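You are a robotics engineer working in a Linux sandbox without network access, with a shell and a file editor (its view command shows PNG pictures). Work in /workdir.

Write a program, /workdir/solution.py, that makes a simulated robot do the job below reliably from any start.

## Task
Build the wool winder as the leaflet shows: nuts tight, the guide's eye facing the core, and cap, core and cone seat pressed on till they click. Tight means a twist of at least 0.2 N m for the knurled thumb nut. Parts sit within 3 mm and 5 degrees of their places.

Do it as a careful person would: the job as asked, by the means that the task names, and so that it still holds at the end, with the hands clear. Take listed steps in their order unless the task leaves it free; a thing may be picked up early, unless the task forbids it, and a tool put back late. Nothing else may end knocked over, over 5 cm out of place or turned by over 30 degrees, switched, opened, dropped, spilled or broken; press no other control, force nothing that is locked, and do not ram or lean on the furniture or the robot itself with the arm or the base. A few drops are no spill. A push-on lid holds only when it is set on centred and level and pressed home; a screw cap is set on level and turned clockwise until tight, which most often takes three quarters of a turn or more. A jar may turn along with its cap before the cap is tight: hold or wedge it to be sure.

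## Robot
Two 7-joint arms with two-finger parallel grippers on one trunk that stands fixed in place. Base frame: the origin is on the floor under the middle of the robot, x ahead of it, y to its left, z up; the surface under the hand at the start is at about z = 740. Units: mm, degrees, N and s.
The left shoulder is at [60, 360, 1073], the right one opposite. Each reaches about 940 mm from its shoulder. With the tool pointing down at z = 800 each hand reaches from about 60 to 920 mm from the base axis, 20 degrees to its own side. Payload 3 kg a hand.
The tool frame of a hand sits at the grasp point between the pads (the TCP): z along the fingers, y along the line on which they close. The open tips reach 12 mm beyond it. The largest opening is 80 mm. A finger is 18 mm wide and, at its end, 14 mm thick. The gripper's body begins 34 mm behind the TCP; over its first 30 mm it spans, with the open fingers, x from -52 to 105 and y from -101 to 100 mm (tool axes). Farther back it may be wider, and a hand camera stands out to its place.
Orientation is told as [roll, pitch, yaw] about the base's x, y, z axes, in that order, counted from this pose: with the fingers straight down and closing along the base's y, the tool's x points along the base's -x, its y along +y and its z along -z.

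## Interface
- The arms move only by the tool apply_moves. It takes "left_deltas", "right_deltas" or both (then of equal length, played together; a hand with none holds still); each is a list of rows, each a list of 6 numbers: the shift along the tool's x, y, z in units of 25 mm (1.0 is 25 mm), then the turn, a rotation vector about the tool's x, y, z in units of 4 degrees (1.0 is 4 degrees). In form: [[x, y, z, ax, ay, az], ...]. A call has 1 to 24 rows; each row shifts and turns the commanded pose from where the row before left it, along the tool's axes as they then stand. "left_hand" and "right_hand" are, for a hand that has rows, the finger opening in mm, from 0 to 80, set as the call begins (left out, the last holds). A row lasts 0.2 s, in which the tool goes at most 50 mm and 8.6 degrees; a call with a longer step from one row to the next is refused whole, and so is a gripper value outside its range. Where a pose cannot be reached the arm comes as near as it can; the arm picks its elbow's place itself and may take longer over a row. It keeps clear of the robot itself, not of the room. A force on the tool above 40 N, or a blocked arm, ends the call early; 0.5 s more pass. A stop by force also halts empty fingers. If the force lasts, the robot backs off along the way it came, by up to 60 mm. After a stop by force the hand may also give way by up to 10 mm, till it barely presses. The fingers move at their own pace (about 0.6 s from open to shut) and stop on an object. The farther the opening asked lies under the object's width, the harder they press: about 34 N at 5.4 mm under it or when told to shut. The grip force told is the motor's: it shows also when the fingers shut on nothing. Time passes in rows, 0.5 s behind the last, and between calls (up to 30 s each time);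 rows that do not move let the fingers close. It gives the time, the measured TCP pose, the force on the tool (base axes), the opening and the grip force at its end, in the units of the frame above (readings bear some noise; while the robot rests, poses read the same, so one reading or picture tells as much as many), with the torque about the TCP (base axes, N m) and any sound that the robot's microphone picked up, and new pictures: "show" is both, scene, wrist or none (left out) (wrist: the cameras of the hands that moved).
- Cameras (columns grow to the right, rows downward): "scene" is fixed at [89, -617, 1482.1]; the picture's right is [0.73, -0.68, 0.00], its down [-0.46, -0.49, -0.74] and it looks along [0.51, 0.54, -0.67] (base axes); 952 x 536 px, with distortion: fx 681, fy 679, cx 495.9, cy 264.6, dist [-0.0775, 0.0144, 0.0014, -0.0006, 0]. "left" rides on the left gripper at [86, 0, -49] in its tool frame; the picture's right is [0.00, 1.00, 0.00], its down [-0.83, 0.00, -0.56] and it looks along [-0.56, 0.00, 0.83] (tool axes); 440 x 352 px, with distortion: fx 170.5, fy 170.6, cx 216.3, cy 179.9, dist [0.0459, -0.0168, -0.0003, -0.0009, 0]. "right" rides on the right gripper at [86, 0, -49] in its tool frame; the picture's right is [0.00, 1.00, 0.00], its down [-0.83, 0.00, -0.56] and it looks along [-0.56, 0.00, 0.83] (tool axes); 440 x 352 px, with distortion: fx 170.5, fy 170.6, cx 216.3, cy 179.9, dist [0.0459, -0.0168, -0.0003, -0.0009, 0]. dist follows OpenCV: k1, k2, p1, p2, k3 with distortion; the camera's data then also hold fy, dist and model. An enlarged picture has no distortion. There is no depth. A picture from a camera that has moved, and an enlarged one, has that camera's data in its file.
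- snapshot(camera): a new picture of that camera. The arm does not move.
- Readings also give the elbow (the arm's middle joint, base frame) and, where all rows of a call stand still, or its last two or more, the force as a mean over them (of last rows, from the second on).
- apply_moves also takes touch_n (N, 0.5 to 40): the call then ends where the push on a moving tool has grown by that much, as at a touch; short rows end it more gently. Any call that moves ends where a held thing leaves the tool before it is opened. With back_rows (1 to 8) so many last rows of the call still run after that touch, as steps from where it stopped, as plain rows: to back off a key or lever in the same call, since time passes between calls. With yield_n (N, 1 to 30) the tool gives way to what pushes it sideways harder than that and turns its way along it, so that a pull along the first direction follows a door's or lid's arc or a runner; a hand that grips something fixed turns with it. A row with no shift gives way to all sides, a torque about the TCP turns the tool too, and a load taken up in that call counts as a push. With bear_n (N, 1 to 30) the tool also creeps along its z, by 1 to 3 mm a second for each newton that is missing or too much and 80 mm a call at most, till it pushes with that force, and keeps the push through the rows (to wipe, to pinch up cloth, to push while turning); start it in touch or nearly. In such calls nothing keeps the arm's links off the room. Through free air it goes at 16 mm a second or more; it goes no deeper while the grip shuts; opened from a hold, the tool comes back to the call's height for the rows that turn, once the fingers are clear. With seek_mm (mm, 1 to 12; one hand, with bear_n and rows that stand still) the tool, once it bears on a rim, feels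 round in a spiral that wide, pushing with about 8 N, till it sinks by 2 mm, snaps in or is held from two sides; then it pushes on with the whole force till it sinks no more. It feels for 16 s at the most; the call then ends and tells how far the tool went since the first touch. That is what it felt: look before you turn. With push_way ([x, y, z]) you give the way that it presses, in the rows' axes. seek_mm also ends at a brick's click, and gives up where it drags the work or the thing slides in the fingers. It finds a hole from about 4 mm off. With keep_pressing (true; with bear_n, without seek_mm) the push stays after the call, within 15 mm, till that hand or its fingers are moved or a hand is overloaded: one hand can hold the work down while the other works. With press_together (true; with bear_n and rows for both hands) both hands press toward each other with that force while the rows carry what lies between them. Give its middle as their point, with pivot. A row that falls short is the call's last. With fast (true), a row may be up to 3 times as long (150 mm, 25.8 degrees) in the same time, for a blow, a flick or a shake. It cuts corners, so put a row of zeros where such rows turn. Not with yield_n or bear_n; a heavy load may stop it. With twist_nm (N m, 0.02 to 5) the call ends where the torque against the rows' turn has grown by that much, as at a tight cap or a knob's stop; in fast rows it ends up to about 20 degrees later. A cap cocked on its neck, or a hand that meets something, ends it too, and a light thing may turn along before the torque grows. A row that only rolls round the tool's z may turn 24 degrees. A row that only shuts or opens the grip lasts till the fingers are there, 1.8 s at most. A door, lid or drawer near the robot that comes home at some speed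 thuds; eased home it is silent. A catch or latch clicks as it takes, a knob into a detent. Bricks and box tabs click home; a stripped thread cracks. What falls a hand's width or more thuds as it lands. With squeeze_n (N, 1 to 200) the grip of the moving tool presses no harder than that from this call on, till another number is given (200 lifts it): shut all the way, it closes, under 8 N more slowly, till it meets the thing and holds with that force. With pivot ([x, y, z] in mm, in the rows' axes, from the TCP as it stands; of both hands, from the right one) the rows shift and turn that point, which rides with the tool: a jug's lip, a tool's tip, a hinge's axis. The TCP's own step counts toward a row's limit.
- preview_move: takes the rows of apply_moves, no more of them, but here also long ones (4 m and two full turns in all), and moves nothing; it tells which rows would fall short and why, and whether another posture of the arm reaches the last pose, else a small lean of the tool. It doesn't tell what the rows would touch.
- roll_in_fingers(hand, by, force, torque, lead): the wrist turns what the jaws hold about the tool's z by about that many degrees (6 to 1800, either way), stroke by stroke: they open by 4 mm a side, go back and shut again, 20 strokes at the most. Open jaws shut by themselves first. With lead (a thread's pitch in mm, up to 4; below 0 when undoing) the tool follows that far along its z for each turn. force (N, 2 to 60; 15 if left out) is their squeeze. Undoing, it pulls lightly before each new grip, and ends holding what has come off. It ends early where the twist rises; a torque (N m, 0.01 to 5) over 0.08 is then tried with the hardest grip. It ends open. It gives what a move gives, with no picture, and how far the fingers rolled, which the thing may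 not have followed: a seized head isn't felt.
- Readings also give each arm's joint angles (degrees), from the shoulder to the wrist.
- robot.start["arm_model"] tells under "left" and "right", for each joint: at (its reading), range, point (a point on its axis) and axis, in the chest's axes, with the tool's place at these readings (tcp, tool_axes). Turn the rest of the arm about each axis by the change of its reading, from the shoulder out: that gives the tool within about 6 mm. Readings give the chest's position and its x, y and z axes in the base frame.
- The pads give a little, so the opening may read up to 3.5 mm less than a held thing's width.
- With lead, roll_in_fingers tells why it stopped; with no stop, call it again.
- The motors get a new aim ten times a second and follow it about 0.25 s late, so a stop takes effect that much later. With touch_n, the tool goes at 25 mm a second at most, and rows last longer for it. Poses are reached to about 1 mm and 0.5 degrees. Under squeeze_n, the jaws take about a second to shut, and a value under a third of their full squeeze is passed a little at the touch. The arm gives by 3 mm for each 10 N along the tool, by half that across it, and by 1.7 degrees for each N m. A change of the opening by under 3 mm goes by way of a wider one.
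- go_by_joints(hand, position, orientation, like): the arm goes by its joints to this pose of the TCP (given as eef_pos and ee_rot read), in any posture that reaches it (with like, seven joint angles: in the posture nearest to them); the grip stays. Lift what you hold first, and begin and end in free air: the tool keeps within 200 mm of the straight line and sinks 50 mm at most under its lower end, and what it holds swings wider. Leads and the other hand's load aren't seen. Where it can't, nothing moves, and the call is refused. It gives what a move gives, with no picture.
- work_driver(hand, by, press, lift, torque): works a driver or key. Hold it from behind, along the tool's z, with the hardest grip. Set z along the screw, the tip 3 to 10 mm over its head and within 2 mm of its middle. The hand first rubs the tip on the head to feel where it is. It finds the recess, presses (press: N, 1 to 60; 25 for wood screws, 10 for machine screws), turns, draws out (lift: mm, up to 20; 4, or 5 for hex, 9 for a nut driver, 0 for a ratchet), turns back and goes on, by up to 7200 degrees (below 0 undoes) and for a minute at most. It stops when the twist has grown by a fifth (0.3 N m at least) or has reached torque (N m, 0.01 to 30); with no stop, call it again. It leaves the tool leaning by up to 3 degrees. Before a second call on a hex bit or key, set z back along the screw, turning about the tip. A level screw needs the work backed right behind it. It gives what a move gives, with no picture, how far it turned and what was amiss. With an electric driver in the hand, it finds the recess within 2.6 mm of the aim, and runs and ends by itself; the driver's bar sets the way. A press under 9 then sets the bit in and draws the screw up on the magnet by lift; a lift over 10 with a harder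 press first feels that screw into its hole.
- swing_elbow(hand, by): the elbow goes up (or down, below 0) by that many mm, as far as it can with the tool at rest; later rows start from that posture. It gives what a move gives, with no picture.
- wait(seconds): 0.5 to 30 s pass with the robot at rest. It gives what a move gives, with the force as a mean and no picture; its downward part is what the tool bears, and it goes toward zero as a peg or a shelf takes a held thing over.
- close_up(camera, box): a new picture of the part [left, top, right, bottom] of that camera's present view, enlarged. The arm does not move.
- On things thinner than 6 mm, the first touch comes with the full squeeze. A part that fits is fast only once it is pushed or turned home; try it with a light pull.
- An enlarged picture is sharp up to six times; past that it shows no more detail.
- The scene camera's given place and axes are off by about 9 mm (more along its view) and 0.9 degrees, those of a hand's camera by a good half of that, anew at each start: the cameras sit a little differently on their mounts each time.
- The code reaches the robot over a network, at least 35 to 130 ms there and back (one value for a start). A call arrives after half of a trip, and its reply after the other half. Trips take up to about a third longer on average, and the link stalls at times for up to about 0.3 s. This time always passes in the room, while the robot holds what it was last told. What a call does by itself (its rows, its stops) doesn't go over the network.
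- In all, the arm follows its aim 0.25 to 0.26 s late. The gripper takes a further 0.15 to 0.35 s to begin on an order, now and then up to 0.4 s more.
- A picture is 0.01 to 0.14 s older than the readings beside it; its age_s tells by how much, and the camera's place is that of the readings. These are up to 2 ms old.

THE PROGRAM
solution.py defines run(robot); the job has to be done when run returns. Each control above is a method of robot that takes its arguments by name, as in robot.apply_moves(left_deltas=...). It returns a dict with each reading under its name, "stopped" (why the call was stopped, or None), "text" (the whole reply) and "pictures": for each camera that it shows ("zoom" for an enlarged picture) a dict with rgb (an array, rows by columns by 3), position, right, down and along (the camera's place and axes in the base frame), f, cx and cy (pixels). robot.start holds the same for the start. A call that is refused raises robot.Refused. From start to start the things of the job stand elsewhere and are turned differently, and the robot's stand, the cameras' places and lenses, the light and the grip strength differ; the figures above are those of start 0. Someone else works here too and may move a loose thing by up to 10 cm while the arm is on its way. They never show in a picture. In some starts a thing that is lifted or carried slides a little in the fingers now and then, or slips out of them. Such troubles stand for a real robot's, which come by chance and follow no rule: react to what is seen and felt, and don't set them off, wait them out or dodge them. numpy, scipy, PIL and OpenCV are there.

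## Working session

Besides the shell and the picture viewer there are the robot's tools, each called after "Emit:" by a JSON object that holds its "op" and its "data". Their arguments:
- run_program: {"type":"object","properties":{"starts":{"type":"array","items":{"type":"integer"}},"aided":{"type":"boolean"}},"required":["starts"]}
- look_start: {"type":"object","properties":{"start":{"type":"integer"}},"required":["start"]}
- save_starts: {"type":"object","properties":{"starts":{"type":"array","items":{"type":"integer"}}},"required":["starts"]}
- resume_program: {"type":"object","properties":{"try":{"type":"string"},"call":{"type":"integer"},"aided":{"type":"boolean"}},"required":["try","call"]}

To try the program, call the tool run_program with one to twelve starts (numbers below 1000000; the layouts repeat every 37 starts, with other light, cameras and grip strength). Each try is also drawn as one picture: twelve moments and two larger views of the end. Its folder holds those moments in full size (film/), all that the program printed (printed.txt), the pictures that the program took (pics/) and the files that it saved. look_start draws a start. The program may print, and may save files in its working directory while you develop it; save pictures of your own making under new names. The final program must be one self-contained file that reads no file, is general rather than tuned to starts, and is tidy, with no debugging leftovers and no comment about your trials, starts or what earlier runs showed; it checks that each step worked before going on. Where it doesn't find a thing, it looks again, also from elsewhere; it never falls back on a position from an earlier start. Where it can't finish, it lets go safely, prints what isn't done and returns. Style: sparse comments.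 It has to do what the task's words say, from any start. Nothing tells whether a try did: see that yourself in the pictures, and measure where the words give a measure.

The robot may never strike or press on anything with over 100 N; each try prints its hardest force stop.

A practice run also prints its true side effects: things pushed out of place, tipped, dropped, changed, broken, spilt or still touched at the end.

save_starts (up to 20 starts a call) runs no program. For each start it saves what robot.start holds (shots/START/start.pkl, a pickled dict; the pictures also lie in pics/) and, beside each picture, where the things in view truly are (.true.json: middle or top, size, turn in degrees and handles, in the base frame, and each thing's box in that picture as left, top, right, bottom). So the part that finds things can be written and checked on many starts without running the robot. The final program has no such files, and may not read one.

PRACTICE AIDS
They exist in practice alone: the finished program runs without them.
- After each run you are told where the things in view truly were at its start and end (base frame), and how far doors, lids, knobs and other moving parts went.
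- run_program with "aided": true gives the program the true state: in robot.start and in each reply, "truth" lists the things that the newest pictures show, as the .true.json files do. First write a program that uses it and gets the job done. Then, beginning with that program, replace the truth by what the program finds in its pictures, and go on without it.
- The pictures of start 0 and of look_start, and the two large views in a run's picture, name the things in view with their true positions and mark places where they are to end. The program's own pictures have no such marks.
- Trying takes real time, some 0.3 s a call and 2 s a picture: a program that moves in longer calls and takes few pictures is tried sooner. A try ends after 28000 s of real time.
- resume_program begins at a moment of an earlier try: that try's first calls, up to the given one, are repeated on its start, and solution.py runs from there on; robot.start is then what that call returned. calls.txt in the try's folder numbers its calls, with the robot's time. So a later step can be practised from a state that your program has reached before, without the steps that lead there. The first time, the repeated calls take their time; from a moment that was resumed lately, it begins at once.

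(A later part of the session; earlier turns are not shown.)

```bash
cd /workdir/dev; sed -n 1,260p m_world.py
```

```text
# ---------------------------------------------------------------- the table

class Thing:
    def __init__(self, kind, pose):
        self.kind, self.pose, self.seat, self.taken_from = kind, pose, None, None
        self.scores, self.blob, self.views = {kind: 0.0}, None, []

    @property
    def centre(self):
        return self.pose(self.kind.middle)

    @property
    def corners(self):
        return self.pose(self.kind.corners)

    @property
    def lies_plainly(self):
        """Whether its height and its lean go without saying."""
        level = abs(self.pose.axis[2]) > 0.998
        low = not self.kind.round or self.corners[:, 2].min() < TABLE + 2
        return self.seat is not None or level and low and self.kind is not CRANK

    def accounts_for(self, other):
        inner = other.pose(0.7 * (other.kind.cloud[::7] - other.kind.middle) + other.kind.middle)
        return (self.kind.shape.distance(self.pose.inv(inner)).min() < 0
                or other.kind.colours[0] in self.kind.colours + self.kind.trim
                and other.blob.view.silhouette(self.kind.shape, self.pose)[other.blob.mask].mean() > 0.6)


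class Grid:
    CORNER, EXTENT = np.array([100.0, -950.0]), np.array([1200.0, 1900.0])

    def __init__(self, cell):
        self.cell, self.size = cell, (self.EXTENT / cell).astype(int)

    def cells(self, points):
        index = np.clip(((points[..., :2] - self.CORNER) / self.cell + 0.5).astype(int), 0, self.size - 1)
        return index[..., 0], index[..., 1]

    def spots(self, index):
        return self.CORNER + np.asarray(index) * self.cell


class Terrain(Grid):
    """The height of whatever stands on each spot of the table, widened a little and a lot."""

    def __init__(self, things):
        super().__init__(1.5)
        heights = np.full(self.size, TABLE, np.float32)
        for thing in things:
            points = thing.pose(thing.kind.cloud)
            np.maximum.at(heights, self.cells(points), points[:, 2].astype(np.float32))
        self.near = cv2.dilate(heights, disc_of(2))
        self.wide = cv2.dilate(self.near, disc_of(8))

    def gap(self, points, wide=False):
        return (points[..., 2] - (self.wide if wide else self.near)[self.cells(points)]).min(-1)


class Plan(Grid):
    """Pictures laid together on a level plane."""

    def __init__(self, views, height, mask_of):
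        super().__init__(3.5)
        points = at_height(self.spots(np.indices(self.size).reshape(2, -1).T), TABLE + height)
        total, count = np.zeros((2, *self.size), np.float32)
        for view in views:
            pixels = view.project(points).reshape(*self.size, 2).astype(np.float32)
            shown = ~view.silhouette(*view.hand)
            total += cv2.remap((mask_of(view) & shown).astype(np.float32), pixels, None, cv2.INTER_LINEAR)
            count += cv2.remap(shown.astype(np.float32), pixels, None, cv2.INTER_LINEAR)
        self.share = total / np.maximum(count, 0.01)

    def outline(self):
        solid = cv2.morphologyEx((self.share > 0.4).astype(np.uint8), cv2.MORPH_OPEN, disc_of(3))
        contour = max(cv2.findContours(solid, cv2.RETR_EXTERNAL, cv2.CHAIN_APPROX_SIMPLE)[0], key=cv2.contourArea)
        return self.spots(cv2.convexHull(contour)[:, 0, ::-1])

    def match(self, inner, outer, yaws):
        """The pose on the table at which one rectangle is filled best, and a wider one around it least."""
        half, best = int(np.linalg.norm(outer, axis=1).max() / self.cell) + 1, []
        spots = (np.indices((2 * half + 1,) * 2).transpose(1, 2, 0) - half) * self.cell
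        for yaw in yaws:
            local = spots @ rot_z(yaw)[:2, :2]
            body, rim = (((local > box[0]) & (local < box[2])).all(-1) for box in (inner, outer))
            rim &= ~body
            score = cv2.filter2D(self.share, -1, body / body.sum() - rim / rim.sum())
            best.append((score.max(), yaw, self.spots(np.unravel_index(score.argmax(), score.shape))))
        score, yaw, spot = max(best, key=lambda entry: entry[0])
        return Pose([*spot, TABLE], rot_z(yaw)) if score > 0.45 else None


def find_plate(views, kind, outline, top, mask_of, lift=0.0):
    """The two poses, end for end, of a flat oblong thing."""
    middle = np.r_[outline.mean(0), -lift]
    inner = outline - middle[:2]
    pose = Plan(views, top + lift, mask_of).match(inner, inner + 12 * np.sign(inner), range(0, 180, 5))
    if pose is None:
        raise Trouble(f'the {kind.name} is not in sight')
    return [pose @ Pose(R=rot_z(a)) @ Pose(-middle) for a in (0, 180)]


def best_views(views, kind, pose, count=4):
    corners, middle = pose(kind.corners[::3]), pose(kind.middle)
    merits = [(view.shows(corners) and view.sees(corners), view.scale(middle), view) for view in views]
    return [view for share, scale, view in sorted(merits, key=lambda m: -m[0] ** 3 * m[1]) if share > 0.3][:count]


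def settle(views, kind, pose, radius=8.0, reaches=(3, 1.6, 0.9, 0.6)):
    """Fits a thing that rests on a level surface; gives how well it fits, and the pose."""
    views = best_views(views, kind, pose)
    if not views:
        return 0.0, pose
    upright = angle_between(pose.axis, UP) < 3
    if upright and kind.round:
        poses = spins(kind, pose, 2.0)
    else:
        poses = [pose.turned(UP * a, pose(kind.middle)) for a in np.arange(-4, 5) * 50 / max(kind.radius, 25)]
    lean = 0.01 if upright else 2.0
    pose = refine(views, kind, snap(views[0], kind, poses, radius), (3, 3, 0.15, lean, lean, 3), reaches=reaches)
    return support(views, kind, pose), pose


def meeting_point(views, pixels):
    """The point nearest to the rays through these pixels."""
    across = [np.eye(3) - np.outer(d, d) for d in (unit(view.rays(at)) for view, at in zip(views, pixels))]
    return np.linalg.solve(sum(across), sum(A @ view.pose.p for A, view in zip(across, views)))


def orientations(kind):
    count = 160 if kind.round else 90
    z = 1 - (2 * np.arange(count) + 1) / count
    a = np.arange(count) * np.pi * (3 - np.sqrt(5))
    axes = np.r_[[UP], np.c_[np.sqrt(1 - z * z) * np.cos(a), np.sqrt(1 - z * z) * np.sin(a), z], [-UP]]
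    turns = [0] if kind.round else range(0, kind.period, 24)
    return [swing(UP, axis) @ rot_z(t) for axis in axes if axis[2] > -0.1 or not kind.flips for t in turns]


def fit_freely(blobs, kind):
    """Fits a thing that may lie in any way to its patches in pictures from different sides."""
    eyes, views = [blob.view for blob in blobs], list(dict.fromkeys(blob.view for blob in blobs))
    centre = meeting_point(eyes, [blob.centre for blob in blobs])

    def sunk(pose):
        return max(TABLE - 1.5 - pose(kind.corners)[:, 2].min(), 0)

    def tried(R):
        pose = Pose(centre - R @ kind.middle, R)
        shown = [blob.shown(kind, pose) for blob in blobs]
        if all(mask.any() for mask in shown):
            pose = pose.shifted(centre - meeting_point(eyes, [centre_of(mask) for mask in shown]))
        return np.mean([blob.overlap(kind, pose) for blob in blobs]) - sunk(pose) / 100, pose

    def best(turns, count):
        return [pose for _, pose in sorted(map(tried, turns), key=lambda entry: -entry[0])[:count]]

    starts = best(orientations(kind), 6) + best([rot_z(a) @ R for R in kind.rests for a in range(0, 360, 12)
                                                 if not (a and kind.round and abs(R[2, 2]) > 0.99)], 4)
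    starts += best([R for R in kind.rests if kind.round and abs(R[2, 2]) > 0.99], 2)
    fits = []
    for pose in starts:
        pose = snap(views[0], kind, spins(kind, pose, 3.0) if kind.round else [pose], 4.0, views[0].pose.R.T[:2])
        pose = refine(views, kind, pose, (4, 4, 4, 10, 10, 10), reaches=(4, 3, 2, 1.4, 0.9, 0.6))
        fit = support(views, kind, pose) - sunk(pose) / 10
        fits.append((fit + 0.7 * np.mean([blob.overlap(kind, pose) for blob in blobs]), fit, pose))
    return max(fits, key=lambda entry: entry[0])[1:]


class World:
    """The two arms and what they have seen."""

    def __init__(self, robot):
        self.robot, self.arms = robot, [Arm(robot, 'left'), Arm(robot, 'right')]
        self.things, self.base, self.table, self.rack, self.surveyed = [], None, None, None, False

    def other(self, arm):
        return self.arms[arm is self.arms[0]]

    def parts(self, kind=None):
        return [thing for thing in self.things if thing.kind in ([kind] if kind else PARTS)]

    def terrain(self, *without):
        held = [arm.load for arm in self.arms]
        return Terrain([thing for thing in self.things if thing not in held and thing not in without])

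    # moving

    def route(self, arm, goal, opening):
        """A path over and around the things on the table; a load is kept low."""
        terrain, cloud = self.terrain(), hand_cloud(max(opening, arm.width))
        if arm.load:
            cloud = np.r_[cloud, arm.grip(arm.load.kind.cloud)]
        line, R = stacked(arm.glide(arm.aim, goal))
        span = (line[-1] - line[0]) * [1, 1, 0]
        t, near = np.linspace(0, 1, len(line)), norm(span) < 25 and len(line) < 12
        clouds, options = (cloud if near else thinned(cloud, 11)) @ R.transpose(0, 2, 1), []
        for bow, skew in [(0, 1)] + list(itertools.product((-0.4, -0.2, 0.2, 0.4), (0.6, 1, 1.7))) * (norm(span) > 70):
            p = line + np.outer(np.sin(np.pi * t ** skew) * bow, np.cross(span, UP))
            z = p[:, 2] - terrain.gap(clouds + p[:, None], not near) + (3 if near else 14 if arm.load else 22)
            if not arm.load or near:
                z = np.maximum(z, np.maximum(p[:, 2], TABLE + 110 * (norm(span) > 70)))
            z = np.r_[line[0, 2], ndimage.maximum_filter1d(z, 1 if near else 7), line[-1, 2]]
            p[:, 2] = np.minimum(np.maximum.accumulate(z), np.maximum.accumulate(z[::-1])[::-1])[1:-1]
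            length = np.linalg.norm(np.diff(p, axis=0), axis=1).sum()
            beyond = np.isinf(arm.strain(p, R)).sum() + (p[:, 0] < 260).sum()
            options.append((length * (1 + (p[:, 2].mean() - TABLE) / 60) + 300 * abs(bow) + 2000 * beyond, p))
        p = min(options, key=lambda option: option[0])[1]
        if p[:, 2].max() > TABLE + 480:
            raise Trouble('there is no clear way')
        path = [Pose(*pose) for pose in zip(p, R)]
        return path[:1] * int(p[0, 2] > line[0, 2] + 4) + path + path[-1:] * int(p[-1, 2] > line[-1, 2] + 4) + [goal]

    def travel(self, arm, goal, opening=None, alone=True):
        if alone:
            self.park(self.other(arm))
        path = self.route(arm, goal, arm.width if opening is None else opening)
        if not arm.go(path, opening, mm=32 if arm.load else 48):
            raise Blocked(f'the {arm.side} arm did not get through')

    def park(self, arm):
        if norm(arm.pose.p - arm.park.p) > 40:
            self.travel(arm, arm.park, alone=False)
            if max(abs(arm.joints[2]), abs(arm.joints[4])) > 70 and not arm.load:
                note('unwind', arm.side, arm.joints)
                arm.unwind()
                note('  ->', arm.joints, arm.pose.p, arm.stopped)

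    def vantage(self, arms, centre, distance, seen_from=(), pitches=(0, 20, -18), facing=None, thing=None):
        """An arm and a pose for it whose camera sees a point, from a new side."""
        terrain, cloud, options = self.terrain(), thinned(hand_cloud(80), 11), []
        for arm, yaw, pitch, far in itertools.product(arms, range(0, 360, 20), pitches, (1, 1.35, 1.8)):
            R = pointing_down(centre, yaw, pitch).R
            sight = R @ LENS.axis
            tool = Pose(centre - sight * distance * far - R @ LENS.p, R)
            cost = arm.strain(tool.p, R) + 4 * (far - 1) + 0.3 * (pitch != pitches[0]) + arm.effort(tool)
            if np.isfinite(cost) and terrain.gap(tool(cloud), True) > 10:
                cost += sum(max(55 - angle_between(sight, centre - view.pose.p), 0) / 5 for view in seen_from)
                cost += 0 if facing is None else abs(wrap(yaw - facing)) / 12
                if thing:
                    cost += 6 * (1 - self.openness(thing, tool(LENS.p)))
                else:
                    cost += 4 * (terrain.gap(centre - np.outer(np.arange(40, distance, 3), sight)) < 0)
                options.append((cost, arm, tool))
        if not options:
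            raise Trouble('no camera can get there')
        return min(options, key=lambda option: option[0])[1:]

    def visit(self, centre, distance, radius, arms=None, **options):
        arm, tool = self.vantage(arms or [arm for arm in self.arms if not arm.load], centre, distance, **options)
        self.travel(arm, tool, 80)
        return arm.look(centre[None], radius)

    # looking

    def blockers(self, thing, eye, without=()):
        """The shapes and poses of the things that may hide a thing from an eye."""
        others = [other for other in self.things if other.kind.colours and other is not thing and other not in without]
        centres, radii = np.array([other.centre for other in others]), [other.kind.radius for other in others]
```

```bash
cd /workdir/dev; sed -n 260,500p m_world.py
```

```text
        centres, radii = np.array([other.centre for other in others]), [other.kind.radius for other in others]
        ray = thing.centre + np.outer(np.linspace(0, 1, 25), eye - thing.centre)
        near = np.linalg.norm(ray[:, None] - centres, axis=2).min(0) - radii < thing.kind.radius
        return [(other.kind.shape, other.pose) for other in itertools.compress(others, near)]

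    def shade(self, views, thing, without=()):
        for view in views:
            view.blockers = [view.hand] + self.blockers(thing, view.pose.p, without)
        return views

    def openness(self, thing, eye):
        """The share of a thing's edges that no other thing hides from an eye."""
        points = thing.pose(thing.kind.shape.edges(thing.pose.inv(eye))[0][::4])
        hidden = [shape.hides(pose.inv(points), pose.inv(eye)) for shape, pose in self.blockers(thing, eye)]
        return 1 - np.any(hidden, 0).mean()

    def overview(self, attempt):
        """Pictures of the whole table, from other places at each attempt."""
        views, shift = [], ((0, 0), (70, -70), (-50, 60), (130, 20), (0, -140))[attempt % 5]
        for arm in self.arms:
            pictures = []
            for x, z, pitch, lefts in ((500, 1130, 24, (10, 218)), (600, 1080, 0, (20, 200))):
                tool = pointing_down([0, 0, 0], 0, pitch)
                tool = tool.shifted([x + shift[0], (290 + shift[1]) * arm.sign, z] - tool(LENS.p))
                self.travel(arm, tool, 80, alone=False)
                pictures += [arm.picture((left, 60, left + 220, 236)) for left in lefts]
            if arm.base is None:
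                arm.camera.balance(pictures)
            self.park(arm)
            views += pictures
        return views

    def calibrate(self, arm, views, base):
        """Fits the place of the hand's camera, and the base's, to pictures of the base from several sides."""
        outline = base(at_height(BASE_OUTLINE, PLATE))
        views = [view for view in views if view.camera is arm.camera]
        for u, yaw in ((20, 60), (60, -20), (120, -100), (50, -170)):
            centre = base([90 + arm.sign * (u - 90), -20, PLATE])
            views.append(self.visit(centre, 235, 135, [arm], pitches=(8, 0, 20), facing=arm.sign * yaw))
        used = [view for view in views if view.shows(np.r_[outline, [base.p]]) > 0.3]

        def fit(views, shape, reaches, x=None):
            def place(x):
                arm.camera.mount = x[:7]
                for view in views:
                    view.update()
                return base.turned(x[10:]).shifted(x[7:10])

            x = adjust(views, shape, place, (8, 8, 8, 1, 1, 1, 0.3, 20, 20, 0.2, 0.02, 0.02, 3), reaches, x)
            return x, place(x)

        bare = [view.showing(view.mask('table')) for view in used]
        x, _ = fit(bare, Shape().outline(BASE_OUTLINE, PLATE / 2, 60), (24, 16, 10, 6, 4))
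        _, arm.base = fit(used, BASE.shape, (5, 3.5, 2.5, 1.6, 1.1, 0.8, 0.6), x)
        for view in views:
            view.update()
        if support(used, BASE, arm.base) < 0.45:
            raise Trouble(f'the {arm.side} camera does not make out the base')
        return views

    def find_base(self, views):
        ends = find_plate(views, BASE, BASE_OUTLINE, PLATE, lambda view: view.mask('blue'))
        blue, label = Plan(views, PLATE, lambda view: view.mask('blue')), patch(*at_height(LABEL, 0)[[0, 1, 3, 2]], 3)
        self.base = Thing(BASE, min(ends, key=lambda pose: blue.share[blue.cells(pose(label))].mean()))

    def find_leaflet(self, views):
        self.table = Plan(views, 0, lambda view: view.mask('table')).outline()
        leaflet = Plan(views, 0, lambda view: ~view.mask('table')).match(
            rectangle(-210, 210, 0, 25), rectangle(-235, 235, -18, 10), np.arange(-111, -68, 3))
        if leaflet is None:
            raise Trouble('the leaflet is not in sight')
        self.things = [self.base, Thing(LEAFLET, leaflet), Thing(WALL, leaflet)]

    def find_holders(self, views):
        """The cover on its stand and the guide in its rack."""
        ends = find_plate(views, RACK, rectangle(-30, 30, -20, 147), 7, lambda view: view.mask('wood', 'yellow'))
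        self.rack = Thing(RACK, max((settle(views, RACK, pose) for pose in ends), key=lambda fit: fit[0])[1])
        guides = [self.rack.pose @ Pose([0, 0, 8], rot_z(a)) for a in (0, 90)]
        guide = Thing(GUIDE, max(guides, key=lambda pose: support(views, GUIDE, pose)))
        ends = find_plate(views, COVER, rectangle(-70.3, 166.4, -26, 26), 6,
                          lambda view: view.mask('plain') & ~self.covered(view)[0], lift=14.0)
        cover = max((settle(views, COVER, pose) for pose in ends), key=lambda fit: fit[0])[1]
        self.things += [self.rack, guide, Thing(STAND, cover.raised(-14)), Thing(COVER, cover)]

    def covered(self, view, *without):
        """The pixels that known things account for, and those off the table."""
        known = view.silhouette(*view.hand)
        for thing in self.things:
            kind = thing.kind
            if kind.colours and thing not in without and view.shows(thing.corners, -150):
                grow = disc_of(1 + min(view.scale(thing.centre), 8) * (6 if kind is LEAFLET else 1.5))
                parts = [(FITTINGS, ['plain'])] * (kind is BASE) + [(kind.shape, kind.colours + kind.trim)]
                for shape, colours in parts:
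                    grown = cv2.dilate(view.silhouette(shape, thing.pose).view(np.uint8), grow)
                    known |= grown.view(bool) & view.mask(*colours)
        top = np.zeros((240, 380), np.uint8)
        grid = Grid(5.0)
        cv2.fillConvexPoly(top, np.array(grid.cells(self.table)).T[:, ::-1].astype(np.int32), 1)
        spots = view.on_level(np.indices(view.size[::-1]).transpose(1, 2, 0)[..., ::-1], TABLE)
        return known, cv2.erode(top, disc_of(1))[grid.cells(spots)] == 0

    def blobs(self, view, kind, known, outside, whole=False):
        mask, tone = view.mask(*kind.colours, *kind.trim * whole) & ~known & ~outside, view.sorted[1]
        mask &= (tone > 0.7 * kind.tone[0]) & (tone < 1.25 * kind.tone[1])
        scale = view.scale(view.on_level(view.size / 2, TABLE))
        solid = cv2.morphologyEx(mask.view(np.uint8), cv2.MORPH_OPEN, disc_of(max(1, 0.6 * scale)))
        solid = cv2.morphologyEx(solid, cv2.MORPH_CLOSE, disc_of(2.5 * scale))
        telling = ~known & ~outside & ~view.mask(*kind.trim * (not whole))
        for contour in cv2.findContours(solid, cv2.RETR_EXTERNAL, cv2.CHAIN_APPROX_SIMPLE)[0]:
            area = cv2.contourArea(contour) / view.scale(view.on_level(contour[:, 0].mean(0), TABLE + 15)) ** 2
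            if 0.12 * kind.areas[0] < area < 1.8 * kind.areas[1]:
                yield Blob(view, cv2.drawContours(np.zeros_like(solid), [contour], 0, 1, -1).view(bool), telling)

    def level(self, point):
        for thing, outline, height in ((self.base, BASE_OUTLINE, PLATE), (self.rack, RACK.corners[:4, :2], 7)):
            q = thing.pose.inv(point)[:2]
            if ((q > outline[0]) & (q < outline[2])).all():
                return TABLE + height
        return TABLE

    def guesses(self, blob, kind, tumbled):
        """The ways for a part of this kind to make a patch, with how well they cover it."""
        level, options = self.level(blob.view.on_level(blob.centre, TABLE + 20)), []
        for R in kind.rests if tumbled or kind is CRANK else kind.rests[:1]:
            yaws = [0] if kind.round and abs(R[2, 2]) > 0.99 else range(0, 360, 24)
            poses = [blob.place(kind, Pose(R=rot_z(yaw)) @ kind.resting(R, level)) for yaw in yaws]
            options.append(max(((blob.overlap(kind, pose), pose) for pose in poses), key=lambda entry: entry[0]))
        options.sort(key=lambda option: -option[0])
        return [(overlap, pose, blob, kind) for overlap, pose in options[:3] if overlap > 0.75 * options[0][0]]

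    def sightings(self, views, kinds, tumbled, without=()):
        """Parts of these kinds that the views may show, the likeliest first."""
        guesses, found = [], []
        for view in views:
            known, outside = self.covered(view, *without)
            for kind in kinds:
                for blob in self.blobs(view, kind, known, outside):
                    guesses += self.guesses(blob, kind, tumbled)
        tried = []
        for overlap, pose, blob, kind in sorted(guesses, key=lambda guess: -guess[0] * guess[2].view.shows(
                guess[1](guess[3].corners))):
            thing = Thing(kind, pose)
            if overlap < 0.25 or any(other.kind is kind and norm(other.centre - thing.centre) < 7
                                     and angle_between(other.pose.axis, pose.axis) < 25 for other in tried):
                continue
            tried.append(Thing(kind, pose))
            near = best_views(self.shade(views, thing, without), kind, pose)
            if near and (kind is CRANK or support(near[:1], kind, snap(near[0], kind, [pose], 5.0)) > 0.15):
                fit, thing.pose = settle(near, kind, pose, 6.0, (1.6, 0.9))
                thing.scores[kind] = (fit + blob.overlap(kind, thing.pose) / 2) * blob.fits_tone(kind)
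                thing.blob = blob
                found.append(thing)
        return sorted(found, key=lambda thing: -thing.scores[thing.kind] + 0.05 * (thing.pose.axis[2] < 0.9))

    def identify(self, views, tumbled=True):
        """Adds the missing parts that the views show; look-alikes keep a score for each kind."""
        for coloured in (True, False):
            kinds = [kind for kind in PARTS if (kind.colours[0] != 'plain') == coloured and self.lacks(kind)]
            new = []
            for thing in self.sightings(views, kinds, tumbled) if kinds else ():
                kind, score = thing.kind, thing.scores[thing.kind]
                clash = [other for other in self.parts()
                         if norm(other.centre - thing.centre) < 130 and other.accounts_for(thing)]
                if not clash and score > (0.3 if coloured else 0.5) and self.lacks(kind):
                    new.append(thing)
                    self.things.append(thing)
                    thing.scores = {**dict.fromkeys(alikes(kind), 0.0), kind: score}
                for other in clash:
                    if other in new and kind in other.scores:
                        other.scores[kind] = max(other.scores[kind], score)
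            for thing in new:
                if thing.kind is CRANK and not self.study(thing):
                    self.things.remove(thing)

    def lacks(self, kind):
        return sum(len(self.parts(other)) - other.count for other in alikes(kind)) < 0

    def survey(self, attempt=0):
        views = self.overview(attempt)
        self.find_base(views)
        self.find_leaflet(views)
        views = [view for arm in self.arms for view in self.calibrate(arm, views, self.base.pose)]
        self.find_leaflet(views)
        self.base.pose = self.arms[0].base
        self.find_holders(views)
        self.identify(views, tumbled=False)
        self.surveyed = True
        return views

    def search(self, kind, near, effort):
        """Looks for a missing part: where it was last, then all over the table."""
        views = []
        for distance in (230, 330) if near is not None and not effort else ():
            views.append(self.visit(np.r_[near[:2], TABLE], distance, 0.62 * distance, seen_from=views,
                                    pitches=(20, 0, -18)))
            self.identify(views)
            if not self.lacks(kind):
                return
        self.identify(self.overview(effort + 1))

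    def examine(self, view, thing):
        """Checks in a close picture what a thing is and where it lies."""
        views, fits = self.shade([view] + thing.views, thing), []
        if thing.views:
            pose = refine(views, thing.kind, thing.pose, (1, 1, 1, 2, 2, 2))
            fits.append((support([view], thing.kind, pose), pose, thing.kind))
        else:
            for kind in alikes(thing.kind) if len(thing.scores) > 1 else [thing.kind]:
                pose = thing.pose.raised((thing.kind.height - kind.height) * min(thing.pose.axis[2], 0))
                fits.append((*settle(views, kind, pose, 10.0), kind))
        fit, pose, kind = max(fits, key=lambda entry: entry[0] / entry[2].clarity)
        note('examine', thing.kind.name, [(k.name, round(float(f), 2)) for f, _, k in fits], pose.p - thing.pose.p)
        if fit < 0.38 * kind.clarity:
            return False
        thing.kind, thing.pose, thing.scores = kind, pose, {kind: 2.0}
        return True

    def study(self, thing):
        """Works out from several sides how a thing lies."""
        views, blobs, kind = [], [], thing.kind
        while len({blob.view for blob in blobs}) < 2:
            if len(views) == 4:
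                return False
            view = self.visit(thing.centre, 130 + kind.radius, kind.radius + 30, seen_from=views)
            views.append(view)
            for whole in {False, bool(kind.trim)}:
                patches = [(norm(blob.centre - view.project(thing.centre)) / view.scale(thing.centre), blob)
                           for blob in self.blobs(view, kind, *self.covered(view, thing), whole)]
                blobs += [blob for off, blob in sorted(patches, key=lambda entry: entry[0])[:1] if off < kind.radius + 15]
        self.shade(views, thing)
        kinds = alikes(kind) if thing.scores[kind] < 2 else [kind]
        fits = [(*fit_freely(blobs, kind), kind) for kind in kinds]
        fit, pose, kind = max(fits, key=lambda entry: entry[0] / entry[2].clarity)
        note('study', [(k.name, round(float(f), 2)) for f, _, k in fits], pose(kind.middle), pose.axis)
        if fit < 0.4 * kind.clarity:
            return False
        thing.kind, thing.pose, thing.scores, thing.views = kind, pose, {kind: 2.0}, views
        return True
```

```bash
cd /workdir/dev; cat m_arm.py; cat hook.py resume.py build.py rep.py
```

```text
# ---------------------------------------------------------------- the arms

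LENS = Pose([86, 0, -49], np.array([[0, 1, 0], [-0.829, 0, -0.559], [-0.559, 0, 0.829]]).T)
STRETCH = 711.0
ROLLS = (-197.0, 107.0)


class Trouble(Exception):
    """A step did not work; it may be tried again."""


class Slipped(Trouble):
    pass


class Blocked(Trouble):
    pass


def note(*words):
    pass


@functools.lru_cache(None)
def fingers(opening):
    shape, h = Shape(), opening / 2
    for side in (1, -1):
        tip = rectangle(-9, 9, side * h, side * (h + 14.5))
        knuckle = rectangle(-10.5, 10.5, side * (h + 9), side * (h + 27.5))
        shape.solid(tip, -8, 12).solid(knuckle, -34, -22)
        shape.pieces.append(np.r_[at_height(knuckle, -22), at_height(tip, -8)])
    return shape


PALM = (Shape().solid(rectangle(-23, 23, -101, 101), -70, -34).solid(rectangle(-32, 32, -101, 101), -100, -55)
        .solid(rectangle(-56, -23, -17, 17), -90, -50).solid(rectangle(68, 116, -23, 23), -97, -44)
        .solid(rectangle(23, 68, -20, 20), -100, -62))
WRIST = Shape().solid(polygon(52, 12), -170, -100).solid(polygon(75, 12), -280, -170)
HAND_CLOUD = np.r_[PALM.cloud(8), WRIST.cloud(25)]
HAND_CLOUD = HAND_CLOUD[np.maximum(PALM.distance(HAND_CLOUD), -HAND_CLOUD[:, 2] - 101) > -1]
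FINGER_CLOUD = fingers(0).cloud(4.5)
FINGER_CLOUD = FINGER_CLOUD[np.abs(FINGER_CLOUD[:, 1]) > 3]


def hand_cloud(opening):
    return np.r_[FINGER_CLOUD + np.sign(FINGER_CLOUD) * [0, opening / 2, 0], HAND_CLOUD]


def pointing_down(p, yaw=0.0, pitch=0.0):
    return Pose(p, rot_z(yaw) @ turn([0, pitch, 0]) @ TOOL_DOWN)


def backed(tool, by):
    return tool.shifted(-tool.axis * by)


def stacked(poses):
    return np.array([pose.p for pose in poses]), np.array([pose.R for pose in poses])


class Arm:
    def __init__(self, robot, side):
        self.robot, self.side, self.sign = robot, side, 1 if side == 'left' else -1
        self.shoulder = np.array([60.0, 360.0 * self.sign, 1073.0])
        self.park = pointing_down([430, 480 * self.sign, 1030])
        self.camera, self.optics = Camera(), robot.start['pictures'][side]
        self.load = self.grip = self.base = None
        self.clicks = 0
        self.read(robot.start)
        self.aim, self.held_width = self.pose, 0.0

    def read(self, reply):
        def reading(name):
            return reply[f'{self.side}_{name}']

        R = Rotation.from_euler('xyz', reading('ee_rot'), degrees=True).as_matrix() @ TOOL_DOWN
        self.pose, self.joints = Pose(reading('eef_pos'), R), list(reading('joint angles'))
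        self.force, self.torque = np.array(reading('contact_force')), np.array(reading('wrist_torque'))
        self.width, self.text, self.stopped = reading('gripper_width'), reply['text'], reply['stopped']
        self.clicks += any(line.startswith('heard') and ('snap' in line or 'click' in line) for line in self.text.split('\n'))
        if self.load:
            self.load.pose = self.pose @ self.grip

    def posture(self, p, R):
        """How far the arm is stretched and its last joint is turned with the tool at these poses."""
        z = R[..., 2]
        back = self.shoulder - (p - 207 * z)
        along = (back * z).sum(-1)
        stretch = np.hypot(np.linalg.norm(back - along[..., None] * z, axis=-1) - 88, along)
        back = back + 150 * UP
        roll = self.sign * np.degrees(np.arctan2((back * R[..., 1]).sum(-1), (back * R[..., 0]).sum(-1)))
        return stretch, wrap(roll + 45) - 45

    def strain(self, p, R, give=0.0):
        """Zero for easy poses, more near the arm's limits, infinite beyond them."""
        stretch, roll = self.posture(p, R)
        room = np.minimum(roll - ROLLS[0], ROLLS[1] - roll) - 20 * np.hypot(R[..., 0, 2], R[..., 1, 2])
        cost = np.maximum(stretch - 685, 0) / 12 + np.maximum(30 - room, 0) / 15
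        return np.where((stretch < STRETCH) & (stretch > 230) & (room > -give), cost, np.inf)

    def effort(self, goal):
        """Roughly the seconds that it takes to get to a pose."""
        rolls = self.posture(*stacked([self.aim, goal]))[1]
        return max(norm(goal.p - self.aim.p) / 240, abs(rolls[1] - rolls[0]) / 42) / 3

    def glide(self, a, b):
        """Poses from a to b, rolling the way that the last joint allows."""
        lean = turn_of(swing(a.axis, b.axis))
        spin = Pose(R=(turn(lean) @ a.R).T @ b.R).yaw
        options = []
        for angle in (spin, spin - np.copysign(360, spin)):
            count = int(max(norm(b.p - a.p) / 8, np.hypot(angle, norm(lean)) / 2.5)) + 2
            poses = [Pose(a.p + t * (b.p - a.p), turn(t * lean) @ a.R @ rot_z(t * angle))
                     for t in np.linspace(0, 1, count)]
            options.append((np.abs(np.diff(self.posture(*stacked(poses))[1])).max() > 90, abs(angle), poses))
        return min(options, key=lambda option: option[:2])[2]

    def rows(self, path, mm, degrees):
        """Rows along a path, none longer than given; a pose given twice is a stop at a corner."""
        rows, last, spent = [], self.aim, 0.0

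        def step_to(pose):
            nonlocal last, spent
            rows.append(np.r_[last.inv(pose.p) / 25, turn_of(last.R.T @ pose.R) / 4].tolist())
            last, spent = pose, 0.0

        for a, b in zip([self.aim] + path, path):
            vector = turn_of(a.R.T @ b.R)
            length, done = max(norm(b.p - a.p) / mm, norm(vector) / degrees), 0.0
            while spent + length - done > 1:
                done += 1 - spent
                step_to(Pose(a.p + (b.p - a.p) * done / length, a.R @ turn(vector * done / length)))
            spent += length - done
            if a is b and spent:
                step_to(b)
                step_to(b)
        step_to(path[-1])
        return rows

    def play(self, rows, opening=None, **options):
        """Plays rows; tells whether they ran to their end."""
        if opening is not None:
            options[f'{self.side}_hand'] = float(np.clip(opening, 0, 80))
        for i in range(0, len(rows), 24):
            self.read(self.robot.apply_moves(**{f'{self.side}_deltas': rows[i:i + 24]}, **options))
            for row in np.array(rows[i:i + 24]):
                self.aim = self.aim @ Pose(row[:3] * 25, turn(row[3:] * 4))
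            cut_short = bool(self.stopped) or 'out of reach' in self.text
            if 'on the row' in self.text:
                self.aim = Pose(self.pose.p, self.aim.R if not np.any(np.array(rows)[:, 3:]) else self.pose.R)
            elif cut_short or 'bear_n' in options or 'yield_n' in options:
                self.aim = self.pose
            if self.load and self.width < max(self.held_width - 5, 2):
                raise Slipped(f'the {self.load.kind.name} left the fingers')
            if cut_short:
                return False
        return True

    def go(self, path, opening=None, mm=48.0, degrees=8.3, **options):
        path = path if isinstance(path, list) else [path]
        return self.play(self.rows(path, mm, degrees), opening, **options)

    def pause(self, rows=1, opening=None, **options):
        return self.play([[0.0] * 6] * rows, opening, **options)

    def roll(self, angle, step=24.0, **options):
        count = int(abs(angle) / step) + 1
        return self.play([[0.0] * 5 + [float(angle) / count / 4]] * count, **options)

    def rebase(self):
        """Counts the next move from where the tool is, so that it makes up for the error so far."""
        self.aim = self.pose

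    def unwind(self):
        """Goes by the joints to the parking place, with the elbow straight up."""
        like = [18.0 * self.sign, -25.0, 0.0, 148.0, 0.0, 57.0, 18.0 * self.sign]
        self.read(self.robot.go_by_joints(hand=self.side, position=self.park.p.tolist(), orientation=[0.0] * 3, like=like))
        self.rebase()

    def would_reach(self, *goals):
        path = [pose for a, b in zip((self.aim,) + goals, goals) for pose in self.glide(a, b)]
        stops = [self.aim] + path[len(path) % 20 or 1::len(path) // 20 + 1] + path[-1:]
        rows = [np.r_[a.inv(b.p) / 25, turn_of(a.R.T @ b.R) / 4].tolist() for a, b in zip(stops, stops[1:])]
        return 'would fall short' not in self.robot.preview_move(**{f'{self.side}_deltas': rows})['text']

    def picture(self, box):
        reply = self.robot.close_up(camera=self.side, box=[int(x) for x in box])
        return View(reply['pictures']['zoom'], self.camera, (fingers(round(self.width)), self.pose))

    def look(self, points, margin=8.0):
        """An enlarged picture that holds these points."""
        q = (self.pose @ LENS @ Pose(self.camera.mount[:3], turn(self.camera.mount[3:6]))).inv(points)
        depth = np.maximum(q[:, 2:], 20)
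        flat = q[:, :2] / depth
        r2 = np.minimum((flat ** 2).sum(1, keepdims=True), 2)
        f, (k1, k2) = self.optics['f'], self.optics['dist'][:2]
        pixels = f * flat * (1 + k1 * r2 + k2 * r2 ** 2) + [self.optics['cx'], self.optics['cy']]
        size = np.array(self.optics['rgb'].shape[1::-1])
        low, high = (np.clip(x, 0, size) for x in (pixels.min(0), pixels.max(0)))
        extent = size * np.clip(((high - low + 2 * f * margin / depth.mean()) / size).max(), 1 / 5.5, 1)
        corner = np.clip((low + high - extent) / 2, 0, size - extent)
        return self.picture(np.r_[corner, corner + extent])


# ---- development hook
import pickle as _pickle, time as _time, traceback as _tb
np.set_printoptions(precision=2, suppress=True, linewidth=200)
class _Logged:
    def __init__(s, robot):
        s._r, s.start, s.Refused, s.log, s.clock = robot, robot.start, robot.Refused, open('log.pkl', 'wb'), robot.start['clock']
        s.truth = {}
        s._put('start', {}, robot.start)
    def _put(s, name, k, r):
        r = dict(r)
        r['pictures'] = {n: {**p, 'rgb': cv2.imencode('.png', np.ascontiguousarray(p['rgb']))[1]} for n, p in (r.get('pictures') or {}).items()}
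        _pickle.dump((name, k, r), s.log); s.log.flush()
    def __getattr__(s, name):
        def call(**k):
            r = getattr(s._r, name)(**k)
            s.clock = r.get('clock', s.clock); s.n = s.__dict__.get('n', 0) + 1
            s._put(name, k, r)
            return r
        return call
_notes = open('notes.txt', 'w') if __name__ != 'sol' else None
def _fmt(w):
    if isinstance(w, (float, np.floating)): return round(float(w), 2)
    if isinstance(w, (tuple, list)): return '(' + ' '.join(str(_fmt(x)) for x in w) + ')'
    return w
def note(*words):
    print('[%d %.0fs]' % (ROBOT.__dict__.get('n', 0), ROBOT.clock), *map(_fmt, words), file=_notes, flush=True)
cv2.setNumThreads(1)
_KINDS = {k.name: k for k in PARTS + (BASE, LEAFLET, WALL, RACK, STAND)}
def _state(job):
    w = job.world; P = lambda p: p and (p.p, p.R)
    return dict(things=[(t.kind.name, P(t.pose), {k.name: v for k, v in t.scores.items()}, t.seat and job.seats.index(t.seat)) for t in w.things],
                done=[s.done for s in job.seats], table=w.table,
                arms=[(vars(a.camera), P(a.base), P(a.aim), P(a.pose), a.width, a.load and w.things.index(a.load), P(a.grip), a.held_width) for a in w.arms])
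def _restore(job, st, live=False):
    w = job.world; P = lambda p: p and Pose(*p)
    w.things, w.table, w.surveyed = [], st['table'], True
    for name, pose, scores, seat in st['things']:
        t = Thing(_KINDS[name], P(pose)); t.scores = {_KINDS[k]: v for k, v in scores.items()}; w.things.append(t)
        if seat is not None: t.seat = job.seats[seat]; t.seat.thing = t
    for s, d in zip(job.seats, st['done']): s.done = d
    w.base, w.rack = w.parts(BASE)[0], w.parts(RACK)[0]
    for a, (cam, base, aim, pose, width, load, grip, held) in zip(w.arms, st['arms']):
        vars(a.camera).update(cam); a.base = P(base)
        if not live: a.aim, a.pose, a.width = P(aim), P(pose), width
        a.load, a.grip, a.held_width = (None if load is None else w.things[load]), P(grip), held
def _saving(f):
    def g(self, *a, **k):
        if type(ROBOT).__name__ != 'Replay':
            _pickle.dump(_state(self), open('state_%d.pkl' % ROBOT.__dict__.get('n', 0), 'wb'))
        if f.__name__ != 'recover': note('==', f.__name__, a[0].kind.name)
        return f(self, *a, **k)
    return g
for _n in ('fit', 'press', 'screw', 'recover'): setattr(Job, _n, _saving(getattr(Job, _n)))
_run = run
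def run(robot):
    global ROBOT
    ROBOT = robot if type(robot).__name__ == 'Replay' else _Logged(robot)
    t = _time.process_time()
    try:
        _run(ROBOT)
    except Exception:
        if type(robot).__name__ == 'Replay': raise
        note(_tb.format_exc()); print(_tb.format_exc()[-600:])
    print('cpu %.0f s, clock %.0f s' % (_time.process_time() - t, ROBOT.clock))

def _resumed(job_world, attempt):
    _restore(_JOB, _pickle.load(open(open('/workdir/dev/resume.txt').read().strip(), 'rb')), True)
World.survey = _resumed
_init = Job.__init__
def _init2(self, robot):
    global _JOB
    _JOB = self; _init(self, robot)
Job.__init__ = _init2
import os,sys
D='/workdir/dev/'
def source(): return ''.join(open(D+f'm_{m}.py').read() for m in('geo','models','vision','arm','world','job') if os.path.exists(D+f'm_{m}.py'))
if __name__=='__main__':
    s=source();open(D+'sol.py','w').write(s)
    extra=''.join(open(D+a).read() for a in sys.argv[1:])
    open('/workdir/solution.py','w').write(s+extra);print(len(s.split('\n')),'lines')
"brief report of runs: troubles, weak scores, jumps of things, final errors"
from dbg import *
import re,os
for d in sorted(glob.glob(f'/workdir/runs/{sys.argv[1]}*')):
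    run=os.path.basename(d);N=open(d+'/notes.txt').read().split('\n');L=calls(run)
    print('==',run,open(d+'/printed.txt').read().strip().replace('\n',' | ')[-300:])
    for l in N:
        t=l.split()
        if len(t)<3:continue
        k=t[2];show=k in('TROUBLE','search','set','unwind','Traceback') or l.startswith('  File') and 'in run' not in l or not l.startswith(('[',' '))
        f=[float(x) for x in re.findall(r'-?\d+\.\d*',l)]
        if k=='verify':show=f[0]<0.48
        if k=='load':show=max(f[:2])<0.42 or max(map(abs,f[2:5]))>2.5 or max(map(abs,f[5:8]))>2.5
        if k=='examine':show=max(f[:-3])<0.5 or max(map(abs,f[-3:]))>4
        if k=='study':show=max(f[:-6])<0.55
        if k=='shut':show=max(map(abs,f[1:4]))>3
        if k=='sought':show=f[0]>7 or f[0]<-2
        if k=='socket':show=f[1]<0.6
        if k=='grasp':show=float(l.split('lean')[1].split()[0])>26
        if show:print('  ',l[:int(os.environ.get('W',170))])
    print('   seeks',sum(' sought ' in l for l in N),'torque reads',[round(float(re.findall(r'-?\d+\.\d*',l)[6]),2) for l in N if ' torque ' in l and 'stroke' not in l],'heard',[(i,x[7:]) for i,(n,k,r) in enumerate(L) for x in r['text'].split('\n') if x.startswith('heard')])
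```

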